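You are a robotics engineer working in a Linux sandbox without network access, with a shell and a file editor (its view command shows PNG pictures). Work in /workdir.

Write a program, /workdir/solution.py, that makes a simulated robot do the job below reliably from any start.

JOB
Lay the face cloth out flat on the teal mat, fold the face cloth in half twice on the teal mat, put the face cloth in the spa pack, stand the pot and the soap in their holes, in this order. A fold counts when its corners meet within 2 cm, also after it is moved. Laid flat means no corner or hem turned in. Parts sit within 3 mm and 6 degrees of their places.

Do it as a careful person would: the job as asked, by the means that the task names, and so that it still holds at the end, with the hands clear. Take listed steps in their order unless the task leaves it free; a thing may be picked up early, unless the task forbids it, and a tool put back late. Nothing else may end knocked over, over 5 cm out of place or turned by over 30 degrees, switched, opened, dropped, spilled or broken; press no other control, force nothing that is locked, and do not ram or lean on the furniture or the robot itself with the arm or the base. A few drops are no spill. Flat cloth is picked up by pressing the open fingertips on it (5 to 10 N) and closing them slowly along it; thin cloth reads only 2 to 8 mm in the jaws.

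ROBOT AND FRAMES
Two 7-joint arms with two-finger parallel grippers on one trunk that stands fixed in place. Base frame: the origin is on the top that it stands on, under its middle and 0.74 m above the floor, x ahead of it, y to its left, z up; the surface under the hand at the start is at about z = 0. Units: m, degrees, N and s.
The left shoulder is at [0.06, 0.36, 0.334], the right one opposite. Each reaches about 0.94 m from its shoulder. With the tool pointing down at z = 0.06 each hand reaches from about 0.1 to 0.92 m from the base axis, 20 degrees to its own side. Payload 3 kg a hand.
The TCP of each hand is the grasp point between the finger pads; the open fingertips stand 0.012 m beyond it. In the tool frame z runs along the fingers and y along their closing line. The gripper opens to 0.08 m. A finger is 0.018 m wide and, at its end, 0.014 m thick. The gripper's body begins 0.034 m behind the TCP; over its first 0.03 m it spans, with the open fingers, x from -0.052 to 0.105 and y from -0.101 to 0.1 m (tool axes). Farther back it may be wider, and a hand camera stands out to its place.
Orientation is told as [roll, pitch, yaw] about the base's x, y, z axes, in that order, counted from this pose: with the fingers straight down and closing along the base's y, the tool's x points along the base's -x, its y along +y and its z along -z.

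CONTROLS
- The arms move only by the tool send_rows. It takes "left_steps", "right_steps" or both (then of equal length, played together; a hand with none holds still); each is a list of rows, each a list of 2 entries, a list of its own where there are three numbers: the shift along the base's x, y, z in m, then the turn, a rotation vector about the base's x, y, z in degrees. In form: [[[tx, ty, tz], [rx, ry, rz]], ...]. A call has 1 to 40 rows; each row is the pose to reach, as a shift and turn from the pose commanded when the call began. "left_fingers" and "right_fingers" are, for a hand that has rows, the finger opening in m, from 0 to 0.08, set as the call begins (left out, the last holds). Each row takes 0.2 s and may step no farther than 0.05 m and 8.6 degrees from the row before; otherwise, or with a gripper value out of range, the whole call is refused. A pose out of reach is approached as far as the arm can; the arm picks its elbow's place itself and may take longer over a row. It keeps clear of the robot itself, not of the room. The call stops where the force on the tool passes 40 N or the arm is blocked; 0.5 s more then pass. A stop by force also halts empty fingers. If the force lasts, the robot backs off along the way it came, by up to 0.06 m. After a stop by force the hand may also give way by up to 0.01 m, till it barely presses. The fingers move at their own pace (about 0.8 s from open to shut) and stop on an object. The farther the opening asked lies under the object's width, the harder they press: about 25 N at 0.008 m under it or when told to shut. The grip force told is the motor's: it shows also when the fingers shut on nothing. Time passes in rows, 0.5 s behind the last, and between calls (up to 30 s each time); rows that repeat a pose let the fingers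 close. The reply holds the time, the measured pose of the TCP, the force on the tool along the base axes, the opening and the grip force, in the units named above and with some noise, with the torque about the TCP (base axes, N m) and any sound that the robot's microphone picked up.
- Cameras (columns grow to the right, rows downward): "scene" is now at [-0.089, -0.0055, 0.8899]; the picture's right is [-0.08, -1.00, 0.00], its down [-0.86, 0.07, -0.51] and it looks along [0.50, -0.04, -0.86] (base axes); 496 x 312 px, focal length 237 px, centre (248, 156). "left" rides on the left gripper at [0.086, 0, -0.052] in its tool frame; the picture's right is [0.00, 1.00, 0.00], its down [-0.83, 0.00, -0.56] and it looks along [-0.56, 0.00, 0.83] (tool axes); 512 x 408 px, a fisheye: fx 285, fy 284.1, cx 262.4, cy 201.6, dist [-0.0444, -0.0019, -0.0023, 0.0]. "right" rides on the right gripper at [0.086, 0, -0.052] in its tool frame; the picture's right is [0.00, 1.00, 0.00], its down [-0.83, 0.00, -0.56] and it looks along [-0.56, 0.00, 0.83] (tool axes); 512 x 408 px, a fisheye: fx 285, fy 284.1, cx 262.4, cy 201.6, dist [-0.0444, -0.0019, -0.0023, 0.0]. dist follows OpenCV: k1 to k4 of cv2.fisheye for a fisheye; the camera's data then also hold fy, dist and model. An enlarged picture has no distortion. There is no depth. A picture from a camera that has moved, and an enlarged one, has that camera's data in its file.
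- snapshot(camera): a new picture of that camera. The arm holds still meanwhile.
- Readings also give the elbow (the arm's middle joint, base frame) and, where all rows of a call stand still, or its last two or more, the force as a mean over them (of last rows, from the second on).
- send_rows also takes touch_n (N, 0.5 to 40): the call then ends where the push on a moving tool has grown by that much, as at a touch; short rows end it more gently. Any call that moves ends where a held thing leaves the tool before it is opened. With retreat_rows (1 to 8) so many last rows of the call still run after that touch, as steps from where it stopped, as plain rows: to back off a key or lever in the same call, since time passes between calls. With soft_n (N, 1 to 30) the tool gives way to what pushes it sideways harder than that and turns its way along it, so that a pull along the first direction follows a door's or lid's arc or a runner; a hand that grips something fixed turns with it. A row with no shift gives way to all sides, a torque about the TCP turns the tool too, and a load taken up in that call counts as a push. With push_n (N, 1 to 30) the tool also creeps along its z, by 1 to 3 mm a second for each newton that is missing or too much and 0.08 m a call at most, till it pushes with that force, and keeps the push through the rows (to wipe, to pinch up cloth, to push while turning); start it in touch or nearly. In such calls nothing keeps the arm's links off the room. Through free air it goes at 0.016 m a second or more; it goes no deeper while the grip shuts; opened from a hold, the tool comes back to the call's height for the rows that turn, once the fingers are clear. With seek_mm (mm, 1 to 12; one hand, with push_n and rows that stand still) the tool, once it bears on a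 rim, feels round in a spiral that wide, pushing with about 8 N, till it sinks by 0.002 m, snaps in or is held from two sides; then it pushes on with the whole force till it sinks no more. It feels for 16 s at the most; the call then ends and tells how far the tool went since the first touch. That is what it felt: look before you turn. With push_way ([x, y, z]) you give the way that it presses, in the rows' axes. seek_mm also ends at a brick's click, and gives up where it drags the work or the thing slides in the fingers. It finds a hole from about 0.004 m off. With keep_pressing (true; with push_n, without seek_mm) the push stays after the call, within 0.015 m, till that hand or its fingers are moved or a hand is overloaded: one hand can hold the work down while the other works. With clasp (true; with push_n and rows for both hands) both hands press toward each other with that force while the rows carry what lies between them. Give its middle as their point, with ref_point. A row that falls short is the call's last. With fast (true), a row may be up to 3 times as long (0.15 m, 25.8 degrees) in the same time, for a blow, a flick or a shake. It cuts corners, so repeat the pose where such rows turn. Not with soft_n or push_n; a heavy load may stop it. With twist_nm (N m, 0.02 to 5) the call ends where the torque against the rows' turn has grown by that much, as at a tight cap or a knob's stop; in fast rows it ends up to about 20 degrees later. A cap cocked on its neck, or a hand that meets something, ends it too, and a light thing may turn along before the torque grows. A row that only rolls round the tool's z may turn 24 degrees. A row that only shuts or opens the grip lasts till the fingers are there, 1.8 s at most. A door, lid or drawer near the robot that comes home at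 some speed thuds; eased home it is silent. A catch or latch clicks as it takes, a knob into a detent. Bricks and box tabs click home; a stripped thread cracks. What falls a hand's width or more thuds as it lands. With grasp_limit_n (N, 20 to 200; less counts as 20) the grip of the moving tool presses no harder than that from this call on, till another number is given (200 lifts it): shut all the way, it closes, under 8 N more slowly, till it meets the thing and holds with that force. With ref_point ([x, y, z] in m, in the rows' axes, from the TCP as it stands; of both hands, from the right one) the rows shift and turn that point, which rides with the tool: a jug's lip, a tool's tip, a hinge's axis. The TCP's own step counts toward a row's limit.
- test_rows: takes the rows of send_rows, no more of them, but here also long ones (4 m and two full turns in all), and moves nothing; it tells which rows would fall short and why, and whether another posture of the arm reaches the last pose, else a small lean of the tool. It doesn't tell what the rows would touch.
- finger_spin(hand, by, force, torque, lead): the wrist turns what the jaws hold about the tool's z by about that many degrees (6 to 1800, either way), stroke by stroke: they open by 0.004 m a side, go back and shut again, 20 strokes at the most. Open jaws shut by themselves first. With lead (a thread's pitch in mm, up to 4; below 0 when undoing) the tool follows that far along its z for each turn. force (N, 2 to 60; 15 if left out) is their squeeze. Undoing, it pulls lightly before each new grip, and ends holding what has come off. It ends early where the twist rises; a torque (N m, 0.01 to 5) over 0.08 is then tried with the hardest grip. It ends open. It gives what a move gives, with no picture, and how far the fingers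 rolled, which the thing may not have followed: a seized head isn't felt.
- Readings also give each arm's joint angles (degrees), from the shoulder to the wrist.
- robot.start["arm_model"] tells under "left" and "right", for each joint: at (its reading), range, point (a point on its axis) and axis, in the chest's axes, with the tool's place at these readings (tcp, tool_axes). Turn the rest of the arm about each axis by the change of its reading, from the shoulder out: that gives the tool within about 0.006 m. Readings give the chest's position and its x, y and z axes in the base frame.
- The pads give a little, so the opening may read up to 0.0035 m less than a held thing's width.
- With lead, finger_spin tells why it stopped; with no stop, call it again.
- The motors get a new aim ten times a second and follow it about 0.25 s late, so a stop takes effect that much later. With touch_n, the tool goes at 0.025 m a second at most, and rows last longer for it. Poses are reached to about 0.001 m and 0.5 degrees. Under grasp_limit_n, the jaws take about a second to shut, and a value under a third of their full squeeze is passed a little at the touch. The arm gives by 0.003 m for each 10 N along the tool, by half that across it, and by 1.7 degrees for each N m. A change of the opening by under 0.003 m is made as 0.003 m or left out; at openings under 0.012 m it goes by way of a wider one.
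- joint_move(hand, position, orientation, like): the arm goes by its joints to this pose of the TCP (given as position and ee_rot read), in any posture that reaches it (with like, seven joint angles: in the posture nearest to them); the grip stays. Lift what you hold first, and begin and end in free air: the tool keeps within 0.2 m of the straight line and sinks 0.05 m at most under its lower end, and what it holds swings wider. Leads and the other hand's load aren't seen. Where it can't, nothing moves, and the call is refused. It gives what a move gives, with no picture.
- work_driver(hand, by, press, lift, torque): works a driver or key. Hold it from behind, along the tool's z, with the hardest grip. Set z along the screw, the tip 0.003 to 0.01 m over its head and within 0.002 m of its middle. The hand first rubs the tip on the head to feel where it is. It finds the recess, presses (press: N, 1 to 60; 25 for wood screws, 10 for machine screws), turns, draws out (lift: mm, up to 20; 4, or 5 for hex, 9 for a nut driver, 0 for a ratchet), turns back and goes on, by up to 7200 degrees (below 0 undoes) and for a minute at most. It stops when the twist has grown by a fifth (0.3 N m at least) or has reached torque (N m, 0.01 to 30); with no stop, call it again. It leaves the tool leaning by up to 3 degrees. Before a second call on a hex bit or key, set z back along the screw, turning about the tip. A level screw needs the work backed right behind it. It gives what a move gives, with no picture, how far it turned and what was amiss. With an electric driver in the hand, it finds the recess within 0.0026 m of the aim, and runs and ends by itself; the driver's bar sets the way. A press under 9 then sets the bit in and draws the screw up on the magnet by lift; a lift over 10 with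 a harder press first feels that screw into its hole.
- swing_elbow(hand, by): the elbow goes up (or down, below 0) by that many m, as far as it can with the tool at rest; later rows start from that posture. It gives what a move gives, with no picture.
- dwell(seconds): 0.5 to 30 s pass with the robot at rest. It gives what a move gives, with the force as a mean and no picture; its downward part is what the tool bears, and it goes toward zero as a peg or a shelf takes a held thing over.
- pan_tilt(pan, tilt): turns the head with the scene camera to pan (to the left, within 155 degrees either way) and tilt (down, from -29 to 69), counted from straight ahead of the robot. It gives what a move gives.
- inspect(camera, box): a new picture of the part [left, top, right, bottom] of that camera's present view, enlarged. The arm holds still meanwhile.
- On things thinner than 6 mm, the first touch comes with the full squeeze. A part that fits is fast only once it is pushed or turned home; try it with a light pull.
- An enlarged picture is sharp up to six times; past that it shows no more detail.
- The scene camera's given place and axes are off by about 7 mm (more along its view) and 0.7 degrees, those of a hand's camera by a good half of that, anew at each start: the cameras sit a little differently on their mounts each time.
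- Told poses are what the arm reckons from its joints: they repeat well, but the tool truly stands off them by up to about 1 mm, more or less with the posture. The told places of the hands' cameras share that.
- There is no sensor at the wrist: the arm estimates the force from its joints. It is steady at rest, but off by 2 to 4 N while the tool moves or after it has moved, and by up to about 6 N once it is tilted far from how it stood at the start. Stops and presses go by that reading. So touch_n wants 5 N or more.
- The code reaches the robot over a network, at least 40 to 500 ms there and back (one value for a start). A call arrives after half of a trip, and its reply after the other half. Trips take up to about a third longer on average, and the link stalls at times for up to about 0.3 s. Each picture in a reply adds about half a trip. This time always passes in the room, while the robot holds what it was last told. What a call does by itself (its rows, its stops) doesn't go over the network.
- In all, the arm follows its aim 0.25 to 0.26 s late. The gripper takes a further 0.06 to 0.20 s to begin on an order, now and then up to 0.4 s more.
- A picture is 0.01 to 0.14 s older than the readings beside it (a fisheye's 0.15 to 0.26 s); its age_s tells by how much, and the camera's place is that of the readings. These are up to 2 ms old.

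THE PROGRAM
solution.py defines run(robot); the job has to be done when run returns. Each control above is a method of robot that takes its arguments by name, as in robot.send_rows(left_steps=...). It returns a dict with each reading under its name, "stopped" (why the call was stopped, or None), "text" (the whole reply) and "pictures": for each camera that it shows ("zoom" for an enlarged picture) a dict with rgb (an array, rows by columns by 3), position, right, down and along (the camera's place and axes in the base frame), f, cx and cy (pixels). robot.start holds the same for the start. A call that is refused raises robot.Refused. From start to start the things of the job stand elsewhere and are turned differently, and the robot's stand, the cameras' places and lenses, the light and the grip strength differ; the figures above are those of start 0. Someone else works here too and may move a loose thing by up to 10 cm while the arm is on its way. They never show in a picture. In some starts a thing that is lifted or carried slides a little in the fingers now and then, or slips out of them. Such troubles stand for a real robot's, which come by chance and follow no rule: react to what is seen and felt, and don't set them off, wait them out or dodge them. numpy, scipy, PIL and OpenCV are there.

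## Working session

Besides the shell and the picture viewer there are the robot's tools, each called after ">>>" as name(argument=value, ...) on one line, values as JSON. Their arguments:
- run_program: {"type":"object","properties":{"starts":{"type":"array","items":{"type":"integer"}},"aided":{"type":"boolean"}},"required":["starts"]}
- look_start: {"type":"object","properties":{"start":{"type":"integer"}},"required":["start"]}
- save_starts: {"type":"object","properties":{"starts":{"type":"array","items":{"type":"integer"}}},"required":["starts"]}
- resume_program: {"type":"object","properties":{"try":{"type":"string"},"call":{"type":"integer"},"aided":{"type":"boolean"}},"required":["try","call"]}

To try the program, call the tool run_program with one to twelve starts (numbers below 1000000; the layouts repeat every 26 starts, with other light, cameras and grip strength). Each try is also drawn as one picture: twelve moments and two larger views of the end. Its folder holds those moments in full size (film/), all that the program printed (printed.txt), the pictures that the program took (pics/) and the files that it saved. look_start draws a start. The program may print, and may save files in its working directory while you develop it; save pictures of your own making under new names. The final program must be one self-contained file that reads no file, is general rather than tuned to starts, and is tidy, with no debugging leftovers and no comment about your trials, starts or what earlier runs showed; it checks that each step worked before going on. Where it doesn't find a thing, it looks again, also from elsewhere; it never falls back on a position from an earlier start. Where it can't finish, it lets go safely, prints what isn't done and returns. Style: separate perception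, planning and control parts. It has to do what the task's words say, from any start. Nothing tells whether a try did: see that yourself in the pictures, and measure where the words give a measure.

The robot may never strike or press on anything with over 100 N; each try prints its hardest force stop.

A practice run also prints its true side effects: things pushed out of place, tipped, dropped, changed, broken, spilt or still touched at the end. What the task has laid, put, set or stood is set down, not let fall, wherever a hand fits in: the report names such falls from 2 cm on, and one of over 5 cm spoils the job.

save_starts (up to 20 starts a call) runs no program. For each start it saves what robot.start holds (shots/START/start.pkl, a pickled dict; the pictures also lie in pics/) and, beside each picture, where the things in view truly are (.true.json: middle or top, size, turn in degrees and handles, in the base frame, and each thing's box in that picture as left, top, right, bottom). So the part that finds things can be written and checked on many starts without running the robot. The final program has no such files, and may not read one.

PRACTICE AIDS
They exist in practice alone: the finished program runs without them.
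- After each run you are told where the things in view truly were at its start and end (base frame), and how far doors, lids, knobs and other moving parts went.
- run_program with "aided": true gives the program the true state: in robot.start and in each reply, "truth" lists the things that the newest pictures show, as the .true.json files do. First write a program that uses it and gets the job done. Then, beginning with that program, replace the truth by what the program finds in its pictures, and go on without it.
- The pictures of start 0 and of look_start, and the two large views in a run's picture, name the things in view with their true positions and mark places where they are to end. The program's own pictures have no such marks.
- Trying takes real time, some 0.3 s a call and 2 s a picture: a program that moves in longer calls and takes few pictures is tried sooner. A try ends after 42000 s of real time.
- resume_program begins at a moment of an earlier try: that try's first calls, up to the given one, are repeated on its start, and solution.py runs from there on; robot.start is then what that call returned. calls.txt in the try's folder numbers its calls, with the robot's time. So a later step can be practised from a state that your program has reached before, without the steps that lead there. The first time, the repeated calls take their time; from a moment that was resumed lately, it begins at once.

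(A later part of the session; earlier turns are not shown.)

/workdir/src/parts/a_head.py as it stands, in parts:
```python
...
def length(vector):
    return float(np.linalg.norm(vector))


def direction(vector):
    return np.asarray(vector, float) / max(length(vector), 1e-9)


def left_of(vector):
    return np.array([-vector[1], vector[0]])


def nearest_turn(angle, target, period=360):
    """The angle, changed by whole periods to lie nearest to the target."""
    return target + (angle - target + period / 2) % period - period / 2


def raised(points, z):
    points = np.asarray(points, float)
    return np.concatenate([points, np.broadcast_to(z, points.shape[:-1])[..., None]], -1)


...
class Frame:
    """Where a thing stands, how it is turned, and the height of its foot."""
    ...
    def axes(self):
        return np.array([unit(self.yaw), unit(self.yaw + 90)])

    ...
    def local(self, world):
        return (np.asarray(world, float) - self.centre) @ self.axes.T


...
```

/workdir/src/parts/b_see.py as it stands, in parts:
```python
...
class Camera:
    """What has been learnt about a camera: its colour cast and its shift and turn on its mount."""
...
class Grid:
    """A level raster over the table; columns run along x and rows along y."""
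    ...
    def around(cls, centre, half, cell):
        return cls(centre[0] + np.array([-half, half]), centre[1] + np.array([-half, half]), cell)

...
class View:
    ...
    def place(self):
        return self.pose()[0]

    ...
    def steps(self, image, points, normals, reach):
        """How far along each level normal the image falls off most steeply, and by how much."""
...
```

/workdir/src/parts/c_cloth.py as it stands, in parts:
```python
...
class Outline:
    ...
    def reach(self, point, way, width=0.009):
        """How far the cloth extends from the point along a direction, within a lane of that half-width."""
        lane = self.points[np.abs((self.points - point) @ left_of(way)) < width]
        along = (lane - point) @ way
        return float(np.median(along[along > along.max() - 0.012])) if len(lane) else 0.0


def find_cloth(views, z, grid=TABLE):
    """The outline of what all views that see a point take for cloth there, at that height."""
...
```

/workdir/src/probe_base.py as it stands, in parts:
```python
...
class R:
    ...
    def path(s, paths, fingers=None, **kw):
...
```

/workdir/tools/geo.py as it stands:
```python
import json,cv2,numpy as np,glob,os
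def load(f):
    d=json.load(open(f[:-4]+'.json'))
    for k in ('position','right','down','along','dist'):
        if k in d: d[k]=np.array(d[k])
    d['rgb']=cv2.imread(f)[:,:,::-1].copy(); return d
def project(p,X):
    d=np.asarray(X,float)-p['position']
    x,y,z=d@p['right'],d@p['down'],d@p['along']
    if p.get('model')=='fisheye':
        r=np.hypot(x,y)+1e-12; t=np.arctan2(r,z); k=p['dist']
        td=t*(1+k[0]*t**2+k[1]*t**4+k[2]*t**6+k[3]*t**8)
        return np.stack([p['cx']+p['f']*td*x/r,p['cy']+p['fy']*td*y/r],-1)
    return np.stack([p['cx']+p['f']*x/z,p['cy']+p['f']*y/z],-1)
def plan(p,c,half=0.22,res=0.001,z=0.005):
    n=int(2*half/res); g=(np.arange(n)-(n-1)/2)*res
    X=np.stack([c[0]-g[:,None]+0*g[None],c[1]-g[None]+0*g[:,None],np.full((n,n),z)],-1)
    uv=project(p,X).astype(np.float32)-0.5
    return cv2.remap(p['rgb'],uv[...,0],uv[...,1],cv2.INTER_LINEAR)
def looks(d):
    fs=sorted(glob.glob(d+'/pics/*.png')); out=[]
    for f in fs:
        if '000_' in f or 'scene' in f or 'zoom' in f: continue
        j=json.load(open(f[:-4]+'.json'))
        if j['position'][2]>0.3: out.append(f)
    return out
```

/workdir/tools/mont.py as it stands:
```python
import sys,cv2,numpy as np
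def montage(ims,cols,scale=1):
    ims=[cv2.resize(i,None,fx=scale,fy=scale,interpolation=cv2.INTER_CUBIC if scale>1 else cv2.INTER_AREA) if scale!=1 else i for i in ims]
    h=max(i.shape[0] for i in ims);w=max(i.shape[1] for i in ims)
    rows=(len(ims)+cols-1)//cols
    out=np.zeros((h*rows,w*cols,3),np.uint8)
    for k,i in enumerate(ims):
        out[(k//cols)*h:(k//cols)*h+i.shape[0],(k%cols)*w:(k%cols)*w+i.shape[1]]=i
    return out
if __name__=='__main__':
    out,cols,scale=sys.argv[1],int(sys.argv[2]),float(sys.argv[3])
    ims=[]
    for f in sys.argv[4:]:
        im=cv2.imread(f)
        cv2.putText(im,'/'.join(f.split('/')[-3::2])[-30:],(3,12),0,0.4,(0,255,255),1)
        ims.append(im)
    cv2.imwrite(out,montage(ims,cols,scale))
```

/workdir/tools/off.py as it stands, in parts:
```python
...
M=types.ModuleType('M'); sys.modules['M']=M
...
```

```bash
cd /workdir; for d in runs/018_start63 runs/018_start80 runs/017_start11; do echo == $d; sed -E "s/'size': [^]]*\],//g; s/'box': [^]]*\]//g" $d/log.txt | cut -c1-210 | tail -32; done; grep -B2 -H "held thing" runs/01[2-8]_start*/log.txt | grep -v "held thing" | awk 'NR%3==2' | cut -c1-150
```

```text
== runs/018_start63
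two t 33.3 cloth [[0.338, -0.314, 0.047], [0.548, -0.329, 0.007], [0.523, -0.181, 0.007], [0.304, -0.073, 0.053]] 0.51 0.104
up t 37.0 |l [0.3597, 0.1224, 0.3369] F[1.7, 0.7, -1.0] w0.0042 g21.5 |r [0.3588, -0.1118, 0.3381] F[0.7, -1.2, 2.7] w0.0048 g21.8
stretch t 39.2 |l [0.36, 0.1446, 0.337] F[-1.4, -3.5, 1.0] w0.0042 g21.6 |r [0.3593, -0.135, 0.3388] F[-0.2, 3.4, 2.2] w0.0048 g21.7
stretched t 39.2 cloth [[0.356, 0.073, 0.129], [0.402, -0.123, 0.179], [0.413, -0.101, 0.261], [0.361, 0.164, 0.293]] 0.21 0.343
laid t 43.9 |l [0.5903, 0.1427, 0.0655] F[0.9, -0.7, -0.2] w0.0042 g22.2 |r [0.5907, -0.1325, 0.0645] F[-2.5, 3.9, 3.0] w0.0048 g22.0
held t 43.9 cloth [[0.399, 0.088, 0.003], [0.499, -0.119, 0.003], [0.578, -0.11, 0.003], [0.592, 0.163, 0.021]] 0.56 0.069
lay1 t 48.2 cloth [[0.385, 0.094, 0.003], [0.499, -0.118, 0.004], [0.582, -0.102, 0.003], [0.597, 0.163, 0.003]] 0.71 0.031
RES first 0.065 0.71 0.031 [0.241 0.085 0.265 0.223]
down t 54.3 |l [0.4103, 0.0905, 0.0183] F[1.4, 0.3, 0.0] w0.0345 g0.1 |r [0.5101, -0.0939, 0.0202] F[-1.1, -0.3, 5.8] w0.0345 g0.0
press t 55.8 |l [0.4107, 0.0901, 0.0155] F[-0.3, 2.5, 7.9] w0.0345 g0.1 |r [0.5104, -0.0942, 0.0195] F[-2.3, -0.6, 7.7] w0.0348 g0.2
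shut t 57.1 |l [0.4114, 0.0899, 0.0154] F[1.2, -0.4, 9.0] w0.0042 g22.0 |r [0.51, -0.0941, 0.0198] F[-2.0, 0.0, 7.3] w0.0097 g22.5
up t 60.3 |l [0.6985, 0.1104, 0.3261] F[1.1, 1.5, -2.7] w0.004 g22.0 |r [0.6995, -0.1005, 0.3281] F[-2.8, 1.4, 2.0] w0.009 g21.7
laid t 64.8 |l [0.3809, 0.11, 0.0467] F[0.3, 0.9, 1.2] w0.004 g22.2 |r [0.3822, -0.1005, 0.0485] F[-0.9, 0.0, 3.2] w0.009 g22.1
held t 64.8 cloth [[0.38, 0.126, 0.032], [0.37, -0.09, 0.003], [0.6, -0.177, 0.008], [0.637, 0.076, 0.003]] 0.78 0.052
lay2 t 69.3 cloth [[0.343, 0.131, 0.003], [0.362, -0.092, 0.003], [0.6, -0.177, 0.008], [0.637, 0.076, 0.003]] 0.85 0.037
RES lay 0.85 0.037 [0.224 0.253 0.256 0.299]
down t 74.2 |l [0.613, 0.0637, 0.0304] F[0.3, -0.6, -0.9] w0.0348 g0.0 |r [0.5821, -0.1582, 0.0306] F[-0.3, 0.2, 3.5] w0.0343 g0.1
press t 75.5 |l [0.6126, 0.0639, 0.0196] F[0.6, 1.1, 0.1] w0.0348 g0.1 |r [0.5823, -0.1582, 0.0297] F[1.4, 0.6, 6.7] w0.0341 g0.1
shut t 76.9 |l [0.6127, 0.0638, 0.0178] F[0.3, 1.8, -0.1] w0.0 g17.5 |r [0.5808, -0.1584, 0.0262] F[0.4, 0.6, 3.8] w0.0 g17.3
up t 80.8 |l [0.301, 0.1164, 0.3299] F[1.9, 1.7, 0.4] w0.0 g17.2 |r [0.3016, -0.107, 0.3304] F[-2.1, 0.8, 2.2] w0.0 g17.0
laid t 86.2 |l [0.6186, 0.1164, 0.0492] F[1.7, 0.0, -0.3] w0.0 g17.6 |r [0.6182, -0.1077, 0.0504] F[-1.7, 0.3, 3.5] w0.0 g17.4
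held t 86.2 cloth [[0.343, 0.131, 0.003], [0.362, -0.092, 0.003], [0.6, -0.178, 0.004], [0.637, 0.076, 0.003]] 0.85 0.037
lay3 t 89.9 cloth [[0.343, 0.131, 0.003], [0.362, -0.092, 0.003], [0.6, -0.178, 0.004], [0.637, 0.076, 0.003]] 0.85 0.036
RES lay 0.85 0.036 [0.224 0.253 0.257 0.299]
down t 95.2 |l [0.3659, 0.1167, 0.0179] F[1.7, 0.6, 0.5] w0.0352 g0.0 |r [0.3825, -0.0748, 0.0198] F[-1.6, 1.7, 7.2] w0.0348 g0.3
press t 96.6 |l [0.366, 0.1166, 0.0157] F[0.7, 1.5, 6.2] w0.0352 g0.0 |r [0.382, -0.0749, 0.0199] F[0.0, 2.1, 7.1] w0.0345 g0.0
shut t 98.7 |l [0.3663, 0.1159, 0.0157] F[0.5, 2.3, 8.8] w0.0046 g21.9 |r [0.3818, -0.0743, 0.02] F[-2.0, 1.6, 7.3] w0.0081 g17.7
up t 102.6 |l [0.6992, 0.1018, 0.3272] F[0.1, -0.6, -0.3] w0.0044 g22.2 |r [0.7001, -0.0913, 0.3291] F[-2.3, 1.3, 2.2] w0.0079 g17.8
laid t 108.7 |l [0.3818, 0.1022, 0.0466] F[-0.2, 0.3, 1.7] w0.0044 g21.4 |r [0.3829, -0.0915, 0.0485] F[-1.4, 1.3, 2.5] w0.0079 g18.2
held t 108.7 cloth [[0.376, 0.119, 0.021], [0.379, -0.107, 0.015], [0.601, -0.17, 0.006], [0.627, 0.048, 0.003]] 0.7 0.052
lay4 t 113.1 cloth [[0.333, 0.118, 0.003], [0.38, -0.111, 0.003], [0.601, -0.17, 0.005], [0.627, 0.048, 0.003]] 0.8 0.043
RES lay 0.8 0.043 [0.234 0.229 0.22  0.302]
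== runs/018_start80
held t 42.7 cloth [[0.36, 0.112, 0.003], [0.365, -0.185, 0.003], [0.593, -0.186, 0.024], [0.584, 0.11, 0.021]] 0.81 0.066
lay1 t 46.9 cloth [[0.359, 0.112, 0.003], [0.366, -0.184, 0.003], [0.622, -0.173, 0.003], [0.582, 0.113, 0.003]] 0.87 0.043
RES first 0.065 0.87 0.043 [0.296 0.256 0.289 0.223]
down t 51.4 |l [0.3801, 0.0979, 0.0165] F[-0.4, 0.8, 4.4] w0.0353 g0.1 |r [0.3859, -0.1678, 0.0168] F[-1.2, -0.1, 0.7] w0.0349 g0.1
press t 52.6 |l [0.38, 0.0975, 0.0161] F[0.8, 1.0, 7.9] w0.0353 g0.2 |r [0.3862, -0.1678, 0.0154] F[-3.5, -1.0, 7.5] w0.0346 g0.1
shut t 58.2 |l [0.3802, 0.0964, 0.0163] F[0.0, 0.7, 8.4] w0.0072 g4.2 |r [0.387, -0.1669, 0.0153] F[0.7, 1.1, 8.0] w0.0076 g3.0
up t 61.3 |l [0.6999, 0.088, 0.3279] F[-0.7, -0.2, -0.5] w0.0043 g26.8 |r [0.6994, -0.178, 0.327] F[-1.9, 0.3, 1.0] w0.0032 g25.0
laid t 65.5 |l [0.3815, 0.0886, 0.0476] F[1.2, -1.4, 1.4] w0.0043 g27.6 |r [0.3811, -0.1778, 0.0465] F[-0.5, 0.7, 0.3] w0.0032 g25.4
held t 65.5 cloth [[0.38, 0.105, 0.033], [0.373, -0.19, 0.022], [0.649, -0.196, 0.003], [0.646, 0.104, 0.003]] 0.94 0.044
lay2 t 69.0 cloth [[0.346, 0.105, 0.003], [0.352, -0.188, 0.014], [0.649, -0.196, 0.003], [0.646, 0.104, 0.003]] 1.0 0.014
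RES lay 1.0 0.014 [0.293 0.297 0.3   0.3  ]
down t 73.7 |l [0.6259, 0.0895, 0.0172] F[0.0, 0.4, 1.7] w0.0353 g0.0 |r [0.6273, -0.1806, 0.0159] F[-0.2, -1.1, 3.0] w0.0349 g0.0
press t 74.9 |l [0.6259, 0.0892, 0.0161] F[-1.9, 1.9, 7.9] w0.0353 g0.1 |r [0.6277, -0.1806, 0.0152] F[-2.2, -2.2, 7.4] w0.0349 g0.7
shut t 80.5 |l [0.6259, 0.0878, 0.0162] F[-2.4, 0.1, 8.7] w0.0076 g2.9 |r [0.6279, -0.1805, 0.0161] F[-3.2, -0.3, 8.2] w0.0072 g16.7
   TXT stopped in row 3 (left hand): the held thing left the tool; the commanded pose is now the measured one
up t 81.9 |l [0.5861, 0.0887, 0.1041] F[1.4, 0.2, 0.9] w0.0 g19.9 |r [0.5884, -0.182, 0.1032] F[-0.5, -1.3, -0.7] w0.0043 g9.4
laid t 87.7 |l [0.6179, 0.0892, 0.0497] F[-1.5, 0.4, 0.3] w0.0 g19.3 |r [0.6173, -0.1785, 0.0497] F[-2.0, -1.7, -1.6] w0.0043 g8.7
held t 87.7 cloth [[0.384, -0.067, 0.003], [0.352, -0.188, 0.003], [0.619, -0.19, 0.036], [0.388, -0.18, 0.012]] 0.34 0.047
lay3 t 91.9 cloth [[0.384, -0.067, 0.003], [0.352, -0.188, 0.003], [0.64, -0.19, 0.016], [0.388, -0.18, 0.012]] 0.35 0.039
RES lay 0.35 0.039 [0.125 0.288 0.252 0.113]
   TXT left hand out of reach, approached as far as the arm can: row 1 (row 1: the arm would meet the other arm; short by 0.007 m and 0.0 degrees)
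down t 95.5 |l [0.3999, -0.0822, 0.0461] F[-0.2, 0.1, -0.4] w0.0349 g0.1 |r [0.3747, -0.1811, 0.0447] F[-2.3, 0.2, -1.2] w0.0353 g0.1
press t 96.8 |l [0.3994, -0.0821, 0.039] F[0.9, 0.5, 1.0] w0.0349 g0.0 |r [0.3748, -0.1811, 0.0372] F[-0.5, -1.5, -1.0] w0.0353 g0.1
shut t 102.4 |l [0.4002, -0.0825, 0.0203] F[0.3, 4.4, 7.1] w0.0 g21.3 |r [0.3754, -0.1808, 0.0236] F[-0.6, -2.9, 8.0] w0.0072 g4.3
   TXT left hand out of reach, approached as far as the arm can: row 6 (row 6: the arm would meet the other arm; short by 0.024 m and 0.0 degrees)
up t 105.4 |l [0.5108, -0.1124, 0.1995] F[7.8, 12.0, 6.3] w0.0 g20.9 |r [0.4932, -0.2133, 0.211] F[-10.4, -13.0, -8.3] w0.0036 g27.1
   TXT right hand out of reach, approached as far as the arm can: row 2 (row 2: the arm would meet the other arm; short by 0.038 m and 2.0 degrees)
   TXT right hand out of reach, approached as far as the arm can: row 6 (row 6: the arm would meet the other arm; short by 0.021 m and 1.0 degrees)
laid t 109.8 |l [0.6815, 0.0018, 0.2901] F[0.2, 0.3, 0.5] w0.0 g21.0 |r [0.6663, -0.102, 0.2838] F[-2.2, -0.2, -0.9] w0.0036 g27.0
held t 109.8 cloth [[0.593, -0.061, 0.054], [0.653, -0.127, 0.248], [0.683, -0.102, 0.015], [0.636, -0.115, 0.015]] 0.17 0.28
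lay4 t 114.6 cloth [[0.602, -0.048, 0.03], [0.611, -0.175, 0.003], [0.744, -0.109, -0.064], [0.63, -0.118, 0.003]] 0.26 0.08
RES lay 0.26 0.08 [0.127 0.148 0.114 0.075]
== runs/017_start11
down t 47.3 |l [0.3865, 0.1088, 0.0167] F[-3.3, -0.5, 3.1] w0.035 g0.1 |r [0.4436, -0.151, 0.0171] F[-0.4, 1.1, 2.7] w0.035 g0.1
press t 48.6 |l [0.3865, 0.1087, 0.0158] F[-2.9, 0.7, 6.1] w0.035 g0.0 |r [0.4439, -0.1509, 0.0161] F[-1.0, -0.2, 5.2] w0.035 g0.1
shut t 50.9 |l [0.3872, 0.1077, 0.0158] F[-0.5, 0.0, 7.4] w0.0037 g40.0 |r [0.4443, -0.1507, 0.0162] F[1.4, 3.0, 7.8] w0.0061 g26.2
up t 54.3 |l [0.6988, 0.1376, 0.3257] F[-3.9, -4.4, -0.7] w0.0037 g40.3 |r [0.6997, -0.1279, 0.3265] F[-1.9, 2.3, 0.8] w0.0054 g24.0
laid t 58.8 |l [0.3811, 0.1378, 0.0464] F[-3.0, -2.2, -1.3] w0.0037 g40.6 |r [0.3815, -0.1277, 0.0467] F[0.2, 2.3, 0.7] w0.0037 g40.3
held t 58.8 cloth [[0.38, 0.151, 0.032], [0.371, -0.14, 0.023], [0.636, -0.154, 0.003], [0.635, 0.148, 0.003]] 0.93 0.045
lay2 t 62.6 cloth [[0.341, 0.157, 0.003], [0.336, -0.138, 0.003], [0.636, -0.154, 0.003], [0.635, 0.148, 0.003]] 1.0 0.008
RES lay 1.0 0.008 [0.295 0.3   0.302 0.294]
RES f1 variant 2
down t 67.5 |l [0.4961, 0.1351, 0.0172] F[-3.1, -1.1, 0.6] w0.0405 g0.1 |r [0.495, -0.1286, 0.017] F[-1.1, 1.2, 4.4] w0.0398 g0.0
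press t 68.8 |l [0.4964, 0.1351, 0.0161] F[-4.3, 1.1, 7.1] w0.0405 g0.0 |r [0.4951, -0.1285, 0.0163] F[-0.9, -0.6, 6.9] w0.0398 g0.0
shut t 74.6 |l [0.4965, 0.135, 0.0161] F[-1.6, -1.8, 7.8] w0.0007 g2.7 |r [0.4955, -0.1283, 0.0165] F[-2.7, -1.6, 8.1] w0.0041 g39.9
   TXT stopped in row 3 (left hand): the held thing left the tool; the commanded pose is now the measured one
fold1 t 83.4 cloth [[0.374, 0.005, 0.003], [0.588, -0.14, 0.003], [0.568, -0.174, 0.038], [0.652, 0.079, 0.003]] 0.57 0.038
RES fold1 0.57 0.038 [-278.  -74.    0.] [ 20.  34. -35.]
down t 92.4 |l [0.471, -0.022, 0.0264] F[-2.7, -1.3, -0.5] w0.07 g0.2 |r [0.5, -0.4503, 0.29] F[0.3, 1.1, 0.3] w0.05 g0.0
press t 93.7 |l [0.4715, -0.0219, 0.0213] F[-2.3, -2.5, 7.6] w0.07 g0.1 |r [0.4999, -0.4503, 0.2901] F[0.1, 1.1, 0.2] w0.05 g0.0
shut t 95.3 |l [0.472, -0.0224, 0.0213] F[-0.9, -1.7, 7.4] w0.0024 g40.4 |r [0.5, -0.4502, 0.2901] F[0.2, 1.2, 0.3] w0.05 g0.0
hang cloth ([[0.506, 0.139, 0.042], [0.504, 0.14, 0.072], [0.523, 0.12, 0.094], [0.558, 0.133, 0.062]], 0.16, 0.276)
RES hang (0.07, 0.012, 0.06, 0.055) [[-12, -8, -238], [-14, -7, -208], [5, -27, -186], [40, -14, -218]]
half cloth ([[0.534, 0.132, 0.006], [0.516, 0.081, 0.003], [0.538, 0.032, 0.003], [0.605, 0.101, 0.003]], 0.3, 0.091)
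RES half [-22.  49.   0.] F [-53. -33.]
over cloth ([[0.537, 0.134, 0.006], [0.515, 0.083, 0.003], [0.534, 0.033, 0.003], [0.604, 0.099, 0.003]], 0.3, 0.054)
RES fold2 0.32 0.073 along [47, -4, -54, 12] across [-10, -32, -13, 56] max 101
RES land [43. 68.] bottom moved [-3.  2.]
down t 115.3 |l [0.5424, 0.0752, 0.0241] F[-1.3, 0.2, 2.4] w0.0799 g0.1 |r [0.5, -0.4503, 0.29] F[-0.7, 2.0, -1.1] w0.05 g0.0
press t 116.6 |l [0.5424, 0.0749, 0.0221] F[-2.7, 0.2, 5.9] w0.0799 g0.1 |r [0.5, -0.4503, 0.29] F[-0.7, 1.9, -1.1] w0.05 g0.0
shut t 122.4 |l [0.5429, 0.0746, 0.0224] F[-1.9, -3.3, 8.2] w0.0071 g9.8 |r [0.4999, -0.4503, 0.29] F[-0.6, 2.0, -1.0] w0.05 g0.1
hang cloth ([[0.439, 0.027, 0.026], [0.506, 0.111, 0.007], [0.533, 0.068, 0.003], [0.584, 0.04, 0.195]], 0.18, 0.223)
RES pack (0.08, 0.012, 0.055) 0.42 0.059 along [-13, -72, -88, 174] across [-89, -41, 35, 94] max 280
RES off [   5. -112.]
real 1352.4477207660675
runs/012_start3/log.txt-shut t 67.1 |l [0.4298, 0.0563, 0.0159] F[1.7, -0.3, 8.0] w0.0 g3.7 |r [0.52, -0.1384, 0.0161] F[-0.1, -1.1, 7.9] w0.0042 g34.
runs/012_start7/log.txt-shut t 57.0 |l [0.4254, 0.0677, 0.0157] F[-3.0, 0.3, 8.4] w0.0035 g2.2 |r [0.4974, -0.1644, 0.0158] F[0.2, 0.3, 7.7] w0.0032 g
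runs/012_start8/log.txt-shut t 46.2 |l [0.3933, 0.138, 0.0164] F[0.6, -3.5, 6.3] w0.0042 g45.3 |r [0.4536, -0.1119, 0.0162] F[-1.4, -0.1, 7.9] w0.0006
runs/013_start11/log.txt-shut t 51.4 |l [0.39, 0.1023, 0.0162] F[-1.0, -0.9, 8.8] w0.0 g31.2 |r [0.4508, -0.144, 0.0161] F[-1.6, -1.3, 7.4] w0.0 g31.3
runs/013_start11/log.txt-shut t 73.1 |l [0.5659, 0.1319, 0.0166] F[-0.5, -3.7, 8.2] w0.002 g3.2 |r [0.5716, -0.115, 0.0173] F[0.9, 1.4, 7.8] w0.0041 g
runs/013_start31/log.txt-shut t 46.2 |l [0.3811, 0.1009, 0.0159] F[-0.9, -2.7, 7.7] w0.0047 g5.8 |r [0.443, -0.1627, 0.0158] F[0.5, -0.4, 7.8] w0.0013
runs/013_start31/log.txt-shut t 87.2 |l [0.3732, 0.1398, 0.0159] F[-0.6, -1.0, 8.0] w0.0044 g6.3 |r [0.3927, -0.131, 0.0158] F[2.9, -0.4, 7.9] w0.0023
runs/013_start38/log.txt-shut t 48.4 |l [0.3872, 0.1407, 0.016] F[-2.6, -2.3, 7.8] w0.0 g29.3 |r [0.3885, -0.1103, 0.0157] F[-0.7, 2.9, 8.2] w0.0035 g
runs/013_start38/log.txt-shut t 89.2 |l [0.4142, 0.1452, 0.0213] F[-0.1, 1.8, 8.7] w0.0 g28.8 |r [0.4207, -0.0233, 0.0172] F[3.1, 3.7, 8.0] w0.0014 g2
runs/013_start54/log.txt-shut t 79.9 |l [0.6291, 0.086, 0.0156] F[-2.9, -1.0, 9.0] w0.005 g3.7 |r [0.6302, -0.1866, 0.0174] F[0.7, -0.7, 8.3] w0.0085 
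runs/013_start57/log.txt-shut t 47.9 |l [0.3823, 0.1083, 0.0159] F[0.6, -0.8, 8.7] w0.0026 g3.2 |r [0.4467, -0.1579, 0.0156] F[0.6, 1.2, 7.9] w0.0036 
runs/013_start57/log.txt-shut t 88.5 |l [0.3785, 0.1071, 0.0162] F[-0.2, -1.3, 7.5] w0.0 g22.7 |r [0.4365, -0.1592, 0.0155] F[0.5, 3.8, 8.5] w0.0 g22.
runs/016_start106/log.txt-down t 122.1 |l [0.5308, 0.0166, 0.0269] F[-0.3, 1.6, 3.1] w0.0656 g0.2 |r [0.4992, -0.4503, 0.2868] F[-0.6, 1.7, 1.4] w0.05
runs/016_start106/log.txt-down t 145.7 |l [0.5042, 0.0337, 0.0267] F[0.1, 1.3, 2.5] w0.0648 g0.5 |r [0.4992, -0.45, 0.2868] F[-0.1, 1.6, 0.8] w0.0504 
runs/016_start31/log.txt-down t 88.8 |l [0.5399, 0.0049, 0.0203] F[0.1, -0.9, 3.1] w0.0502 g0.0 |r [0.499, -0.4507, 0.2871] F[-0.8, 0.1, -0.5] w0.0499
runs/016_start37/log.txt-shut t 19.3 |l [0.3648, -0.2267, 0.0198] F[-2.9, 0.4, 8.5] w0.0012 g2.5 |r [0.5802, -0.4787, 0.2802] F[0.1, 0.5, 0.0] w0.08 g
runs/016_start80/log.txt-down t 130.6 |l [0.5092, 0.0187, 0.0211] F[0.7, 0.2, 3.3] w0.0497 g0.3 |r [0.4994, -0.4503, 0.2865] F[-1.7, -1.3, -1.2] w0.04
runs/016_start80/log.txt-down t 153.2 |l [0.5098, 0.0409, 0.021] F[0.4, 0.7, 2.9] w0.0497 g0.6 |r [0.4995, -0.4503, 0.2865] F[-0.8, -0.8, -2.2] w0.049
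runs/017_start11/log.txt-shut t 74.6 |l [0.4965, 0.135, 0.0161] F[-1.6, -1.8, 7.8] w0.0007 g2.7 |r [0.4955, -0.1283, 0.0165] F[-2.7, -1.6, 8.1] w0.004
runs/018_start80/log.txt-shut t 80.5 |l [0.6259, 0.0878, 0.0162] F[-2.4, 0.1, 8.7] w0.0076 g2.9 |r [0.6279, -0.1805, 0.0161] F[-3.2, -0.3, 8.2] w0.007
```

```bash
cd /workdir/src/parts; cat >> c_cloth.py <<'E'

@dataclass
class Stack:
    """Folded cloth. Its frame's x points from the first crease to the hems, and its y along that crease."""
    outline: Outline
    frame: Frame
    views: list
    top: float

    @classmethod
    def seen(cls, views, near, yaw, layers):
        outline = find_cloth(views, (layers - 1) * LAYER + 0.002, Grid.around(near, 0.24, 0.001))
        if outline is None:
            return None
        frame = Frame(outline.box.centre, nearest_turn(outline.box.yaw, yaw, 90))
        return cls(outline, frame, views, layers * LAYER - 0.001)

    def extent(self, axis, sign, lane):
        """How far the cloth reaches from the middle along one of its axes, in the lane at that offset."""
        start = self.frame.centre + self.frame.axes[1 - axis] * lane
        return self.outline.reach(start, self.frame.axes[axis] * sign, 0.006)

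    def ledge(self, axis, sign, lanes):
        """How far lower layers stick out from under the top one on that side, in those lanes."""
        way, aside = self.frame.axes[axis] * sign, self.frame.axes[1 - axis]
        rim = np.array([self.frame.centre + aside * lane + way * self.extent(axis, sign, lane) for lane in lanes])
        view = min(self.views, key=lambda view: length(view.place[:2] - rim.mean(0)))
        middle = raised(rim - way * 0.018, self.top)
        offsets, strength = view.steps(view.light, middle, np.tile(way, (len(rim), 1)), 0.0165)
        found = strength > 0.045
        return 0.018 - float(np.median(offsets[found])) if found.mean() > 0.5 else 0.0

E
cd /workdir; cat > /tmp/t8.py <<'E'
import sys; sys.path.insert(0,'/workdir/tools')
from off import *
import pickle
np.set_printoptions(precision=0,suppress=True,linewidth=200)
D=[d for d in pickle.load(open('/tmp/old.pkl','rb')) if d['tag']=='fold1' and d['run'][14:17] in('015','016','017','018') and d['open']<0.57]
for d in D:
    C={k:M.Camera(*v) for k,v in d['cams'].items()}; V=[view(f,C) for f in d['files']]; T=d['corners'][:,:2]
    S=M.Stack.seen(V,d['mat'],0,2); L=S.frame.local(T)*1000; o=[]
    for sg in(1,-1):
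        hem=S.extent(0,1,sg*0.125); sp=S.extent(0,-1,sg*0.125)
        o+=[(hem+sp),S.ledge(0,1,sg*np.arange(0.10,0.135,0.003)),S.ledge(1,sg,hem-np.arange(0.02,0.05,0.003))]
    ln=S.extent(1,1,0.05)+S.extent(1,-1,0.05)
    print(d['run'][14:],'true',L[0]-L[3],L[1]-L[2],'| L w,ledge x,y',np.array(o[:3])*1000,'R',np.array(o[3:])*1000,'len',round(ln*1000),'area %.3f'%(S.outline.area/0.09), 'size',S.outline.size*1000)
E
python3 /tmp/t8.py
```

```text
015_start11 true [-10.   3.] [-17.   4.] | L w,ledge x,y [150.   2.   4.] R [143.   0.   0.] len 302 area 0.505 size [303. 163.]
015_start12 true [-7.  7.] [-10.   6.] | L w,ledge x,y [147.   2.  11.] R [151.   0.   2.] len 306 area 0.508 size [309. 160.]
015_start2 true [-10.   6.] [-13.   6.] | L w,ledge x,y [148.   0.  10.] R [153.   0.   2.] len 306 area 0.516 size [309. 164.]
015_start28 true [-9.  4.] [-12.   1.] | L w,ledge x,y [148.   0.   6.] R [151.   0.   2.] len 300 area 0.508 size [307. 162.]
015_start31 true [-8.  7.] [-13.   6.] | L w,ledge x,y [149.   2.   9.] R [153.   0.   0.] len 304 area 0.511 size [308. 164.]
015_start37 true [-8.  5.] [-10.   6.] | L w,ledge x,y [148.   2.   5.] R [152.   0.   2.] len 305 area 0.507 size [309. 162.]
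015_start38 true [-7.  5.] [-12.   2.] | L w,ledge x,y [148.   2.   8.] R [150.   0.   2.] len 304 area 0.509 size [308. 161.]
015_start5 true [-6.  5.] [-15.   2.] | L w,ledge x,y [149.   2.   8.] R [153.   0.   2.] len 302 area 0.511 size [308. 161.]
015_start54 true [-15.   6.] [-11.   6.] | L w,ledge x,y [151.   2.   3.] R [153.   0.   2.] len 303 area 0.519 size [309. 163.]
015_start57 true [-8.  4.] [-20.   7.] | L w,ledge x,y [151.   2.   7.] R [155.   0.   2.] len 306 area 0.520 size [311. 164.]
015_start80 true [-7.  5.] [-19.   5.] | L w,ledge x,y [150.   2.   8.] R [154.   0.   2.] len 306 area 0.522 size [310. 166.]
016_start106 true [-5.  7.] [-11.   3.] | L w,ledge x,y [147.   2.   7.] R [150.   0.   2.] len 305 area 0.507 size [309. 159.]
016_start11 true [-13.  11.] [-12.   8.] | L w,ledge x,y [147.   2.  12.] R [150.   0.   0.] len 305 area 0.503 size [311. 161.]
016_start12 true [-8. 12.] [-7.  8.] | L w,ledge x,y [146.   2.  14.] R [147.   0.   2.] len 308 area 0.499 size [310. 160.]
016_start2 true [-9.  7.] [-10.   3.] | L w,ledge x,y [147.   0.   6.] R [151.   0.   2.] len 303 area 0.503 size [308. 161.]
016_start28 true [-6. 10.] [-6. 10.] | L w,ledge x,y [146.   2.   9.] R [148.   0.   0.] len 309 area 0.496 size [312. 158.]
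016_start31 true [-6.  8.] [-13.   6.] | L w,ledge x,y [147.   2.   7.] R [149.   0.   0.] len 303 area 0.496 size [308. 161.]
016_start38 true [-6.  6.] [-10.   3.] | L w,ledge x,y [149.   2.   9.] R [152.   0.   2.] len 304 area 0.503 size [307. 161.]
016_start5 true [-6.  9.] [-3.  9.] | L w,ledge x,y [145.   2.  10.] R [148.   0.   2.] len 302 area 0.497 size [308. 159.]
016_start57 true [-7.  6.] [-11.   4.] | L w,ledge x,y [150.   2.   9.] R [152.   0.   2.] len 306 area 0.511 size [311. 162.]
016_start80 true [-9. 17.] [11. 14.] | L w,ledge x,y [146.   2.  16.] R [144.   0.   2.] len 314 area 0.495 size [314. 159.]
017_start106 true [-6.  6.] [-14.   5.] | L w,ledge x,y [148.   2.   8.] R [151.   0.   2.] len 301 area 0.509 size [307. 161.]
017_start12 true [-8.  8.] [-14.   2.] | L w,ledge x,y [145.   2.   8.] R [151.   0.   2.] len 301 area 0.506 size [310. 160.]
017_start2 true [-10.   6.] [-12.   4.] | L w,ledge x,y [147.   0.   6.] R [151.   0.   2.] len 303 area 0.506 size [308. 162.]
017_start28 true [-9.  4.] [-16.   4.] | L w,ledge x,y [150.   0.   8.] R [152.   0.   2.] len 305 area 0.516 size [307. 164.]
017_start31 true [-12.   4.] [-20.   5.] | L w,ledge x,y [147.   2.   5.] R [154.   0.   0.] len 299 area 0.514 size [305. 162.]
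017_start38 true [-9.  5.] [-17.   5.] | L w,ledge x,y [152.   2.   8.] R [153.   0.   2.] len 306 area 0.520 size [311. 164.]
017_start5 true [-14.   4.] [-16.   2.] | L w,ledge x,y [150.   2.   6.] R [153.   2.   2.] len 302 area 0.515 size [308. 163.]
017_start57 true [25. -0.] [8. 2.] | L w,ledge x,y [154.   2.   2.] R [144.   4.   2.] len 301 area 0.489 size [308. 156.]
017_start63 true [-11.   4.] [-15.   4.] | L w,ledge x,y [146.   2.   5.] R [151.   0.   2.] len 303 area 0.506 size [306. 160.]
017_start80 true [23.  6.] [22.  7.] | L w,ledge x,y [149.   2.   3.] R [148.  17.   2.] len 303 area 0.485 size [307. 152.]
017_start83 true [-9.  4.] [-15.   3.] | L w,ledge x,y [149.   0.   7.] R [151.   2.   2.] len 304 area 0.510 size [308. 163.]
018_start106 true [-2.  8.] [-10.   6.] | L w,ledge x,y [143.   2.  10.] R [150.   0.   2.] len 301 area 0.498 size [310. 156.]
018_start2 true [-9.  7.] [-12.   4.] | L w,ledge x,y [148.   0.  10.] R [149.   0.   2.] len 309 area 0.503 size [313. 161.]
018_start28 true [4. 5.] [2. 4.] | L w,ledge x,y [144.   2.   7.] R [149.   0.   2.] len 304 area 0.497 size [311. 160.]
018_start31 true [-2.  5.] [-8.  3.] | L w,ledge x,y [144.   2.   8.] R [150.   0.   0.] len 305 area 0.491 size [311. 158.]
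018_start5 true [-11.   3.] [-12.   3.] | L w,ledge x,y [149.   2.   4.] R [153.   2.   2.] len 301 area 0.510 size [307. 161.]
018_start57 true [-5. 11.] [-2. 10.] | L w,ledge x,y [151.   2.  12.] R [151.   2.   2.] len 310 area 0.507 size [314. 161.]
018_start83 true [-5.  4.] [-10.   3.] | L w,ledge x,y [150.   2.   6.] R [152.   0.   2.] len 305 area 0.505 size [310. 162.]
```

```bash
cd /workdir; cat > /tmp/t9.py <<'E'
import sys; sys.path.insert(0,'/workdir/tools')
from off import *
import pickle
np.set_printoptions(precision=0,suppress=True,linewidth=200)
D=pickle.load(open('/tmp/old.pkl','rb')); ims=[]
for a,b in zip(D,D[1:]):
    if b['tag']!='fold1' or a['run']!=b['run'] or a['run'][14:17] not in('016','018'): continue
    C={k:M.Camera(*v) for k,v in a['cams'].items()}; V=[view(f,C) for f in a['files']]; T=a['corners'][:,:2]
    o=M.find_cloth(V,0.005,M.Grid.around(a['mat'],0.26,0.001)); l=(T[0]+T[3])/2; r=(T[1]+T[2])/2; e=M.direction(l-r); n=-M.left_of(e)
    U=b['corners'][:,:2]
    print(a['run'][14:],a['tag'],'hem out L,R,near,far',np.array([o.reach(l,e),o.reach(r,-e),o.reach((T[0]+T[1])/2,-n),o.reach((T[2]+T[3])/2,n)])*1000,'skew',round(((T[2]+T[3]-T[0]-T[1])/2@e)*1000),'->',(U[0]-U[3])*1000,(U[1]-U[2])*1000)
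E
python3 /tmp/t9.py; sed -n 1,200p src/p8.py | grep -n -i -E "bias|F1|variant" | head
```

```text
016_start106 lay2 hem out L,R,near,far [-7.  7. -7. 12.] skew -9 -> [-5.  7.] [-11.   3.]
016_start11 lay2 hem out L,R,near,far [-4.  6. -9. 10.] skew -4 -> [-13.  11.] [-12.   8.]
016_start12 lay2 hem out L,R,near,far [-2.  4. -8. 12.] skew -2 -> [-8. 12.] [-7.  8.]
016_start2 lay2 hem out L,R,near,far [-5.  8. -8. 10.] skew -5 -> [-9.  7.] [-10.   3.]
016_start28 lay2 hem out L,R,near,far [ -5.   7. -10.  10.] skew -6 -> [-6. 10.] [-6. 10.]
016_start31 lay2 hem out L,R,near,far [ -6.  11. -10.  12.] skew -12 -> [-6.  8.] [-13.   6.]
016_start38 lay2 hem out L,R,near,far [-4.  9. -7. 10.] skew -5 -> [-6.  6.] [-10.   3.]
016_start5 lay2 hem out L,R,near,far [ -5.   6. -10.  12.] skew -9 -> [-6.  9.] [-3.  9.]
016_start57 lay2 hem out L,R,near,far [-7.  8. -7. 12.] skew -8 -> [-7.  6.] [-11.   4.]
016_start80 lay2 hem out L,R,near,far [-7. 11. -8. 12.] skew -8 -> [-9. 17.] [11. 14.]
018_start106 lay2 hem out L,R,near,far [ -6.   8. -11.  12.] skew -13 -> [-2.  8.] [-10.   7.]
018_start2 lay2 hem out L,R,near,far [-8. 10. -9. 12.] skew -10 -> [-9.  7.] [-12.   4.]
018_start28 lay4 hem out L,R,near,far [-4. 11. -6. 12.] skew -13 -> [4. 5.] [2. 4.]
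018_start31 lay2 hem out L,R,near,far [ -3.   4. -10.  12.] skew -3 -> [-2.  5.] [-8.  3.]
018_start5 lay2 hem out L,R,near,far [-4.  5. -5. 11.] skew -6 -> [-11.   3.] [-12.   3.]
018_start57 lay2 hem out L,R,near,far [-8. 10. -8. 10.] skew -11 -> [-5. 11.] [-2. 10.]
018_start83 lay2 hem out L,R,near,far [-4.  6. -9. 10.] skew -7 -> [-5.  4.] [-10.   3.]
```

```bash
cd /workdir; ls; ls src src/parts tools runs | head -100; wc -l src/parts/*.py src/*.py tools/*.py
```

```text
__pycache__
pics
runs
shots
solution.py
src
start0
tools
view
runs:
002_start1
003_start0
004_start0
005_start1
006_start1
007_start5
007_start8
008_start11
008_start12
008_start2
008_start5
008_start7
008_start8
009_start7
010_start7
011_start0
011_start11
011_start12
011_start2
011_start5
011_start6
011_start8
011_start9
012_start0
012_start11
012_start12
012_start2
012_start3
012_start4
012_start5
012_start6
012_start7
012_start8
012_start9
013_start11
013_start12
013_start2
013_start28
013_start31
013_start37
013_start38
013_start5
013_start54
013_start57
013_start80
013_start83
015_start11
015_start12
015_start2
015_start28
015_start31
015_start37
015_start38
015_start5
015_start54
015_start57
015_start80
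015_start83
016_start106
016_start109
016_start11
016_start12
016_start2
016_start28
016_start31
016_start37
016_start38
016_start5
016_start57
016_start80
017_start106
017_start11
017_start12
017_start2
017_start28
017_start31
017_start38
017_start5
017_start57
017_start63
017_start80
017_start83
018_start106
018_start11
018_start12
018_start2
018_start28
018_start31
018_start38
018_start5
018_start57
018_start63
018_start80
018_start83
019_start0
019_start1
019_start10
019_start12
019_start2
  136 src/parts/a_head.py
  316 src/parts/b_see.py
  118 src/parts/c_cloth.py
   57 src/common.py
   79 src/first.py
   19 src/p1.py
   64 src/p10.py
   45 src/p11.py
   29 src/p2.py
   18 src/p3.py
   31 src/p4.py
   95 src/p5.py
   64 src/p6.py
   46 src/p7.py
   53 src/p8.py
   47 src/p9.py
  103 src/probe_base.py
   27 tools/dry.py
   26 tools/geo.py
   17 tools/mont.py
   23 tools/off.py
   30 tools/oldset.py
   13 tools/plans.py
 1456 total
```

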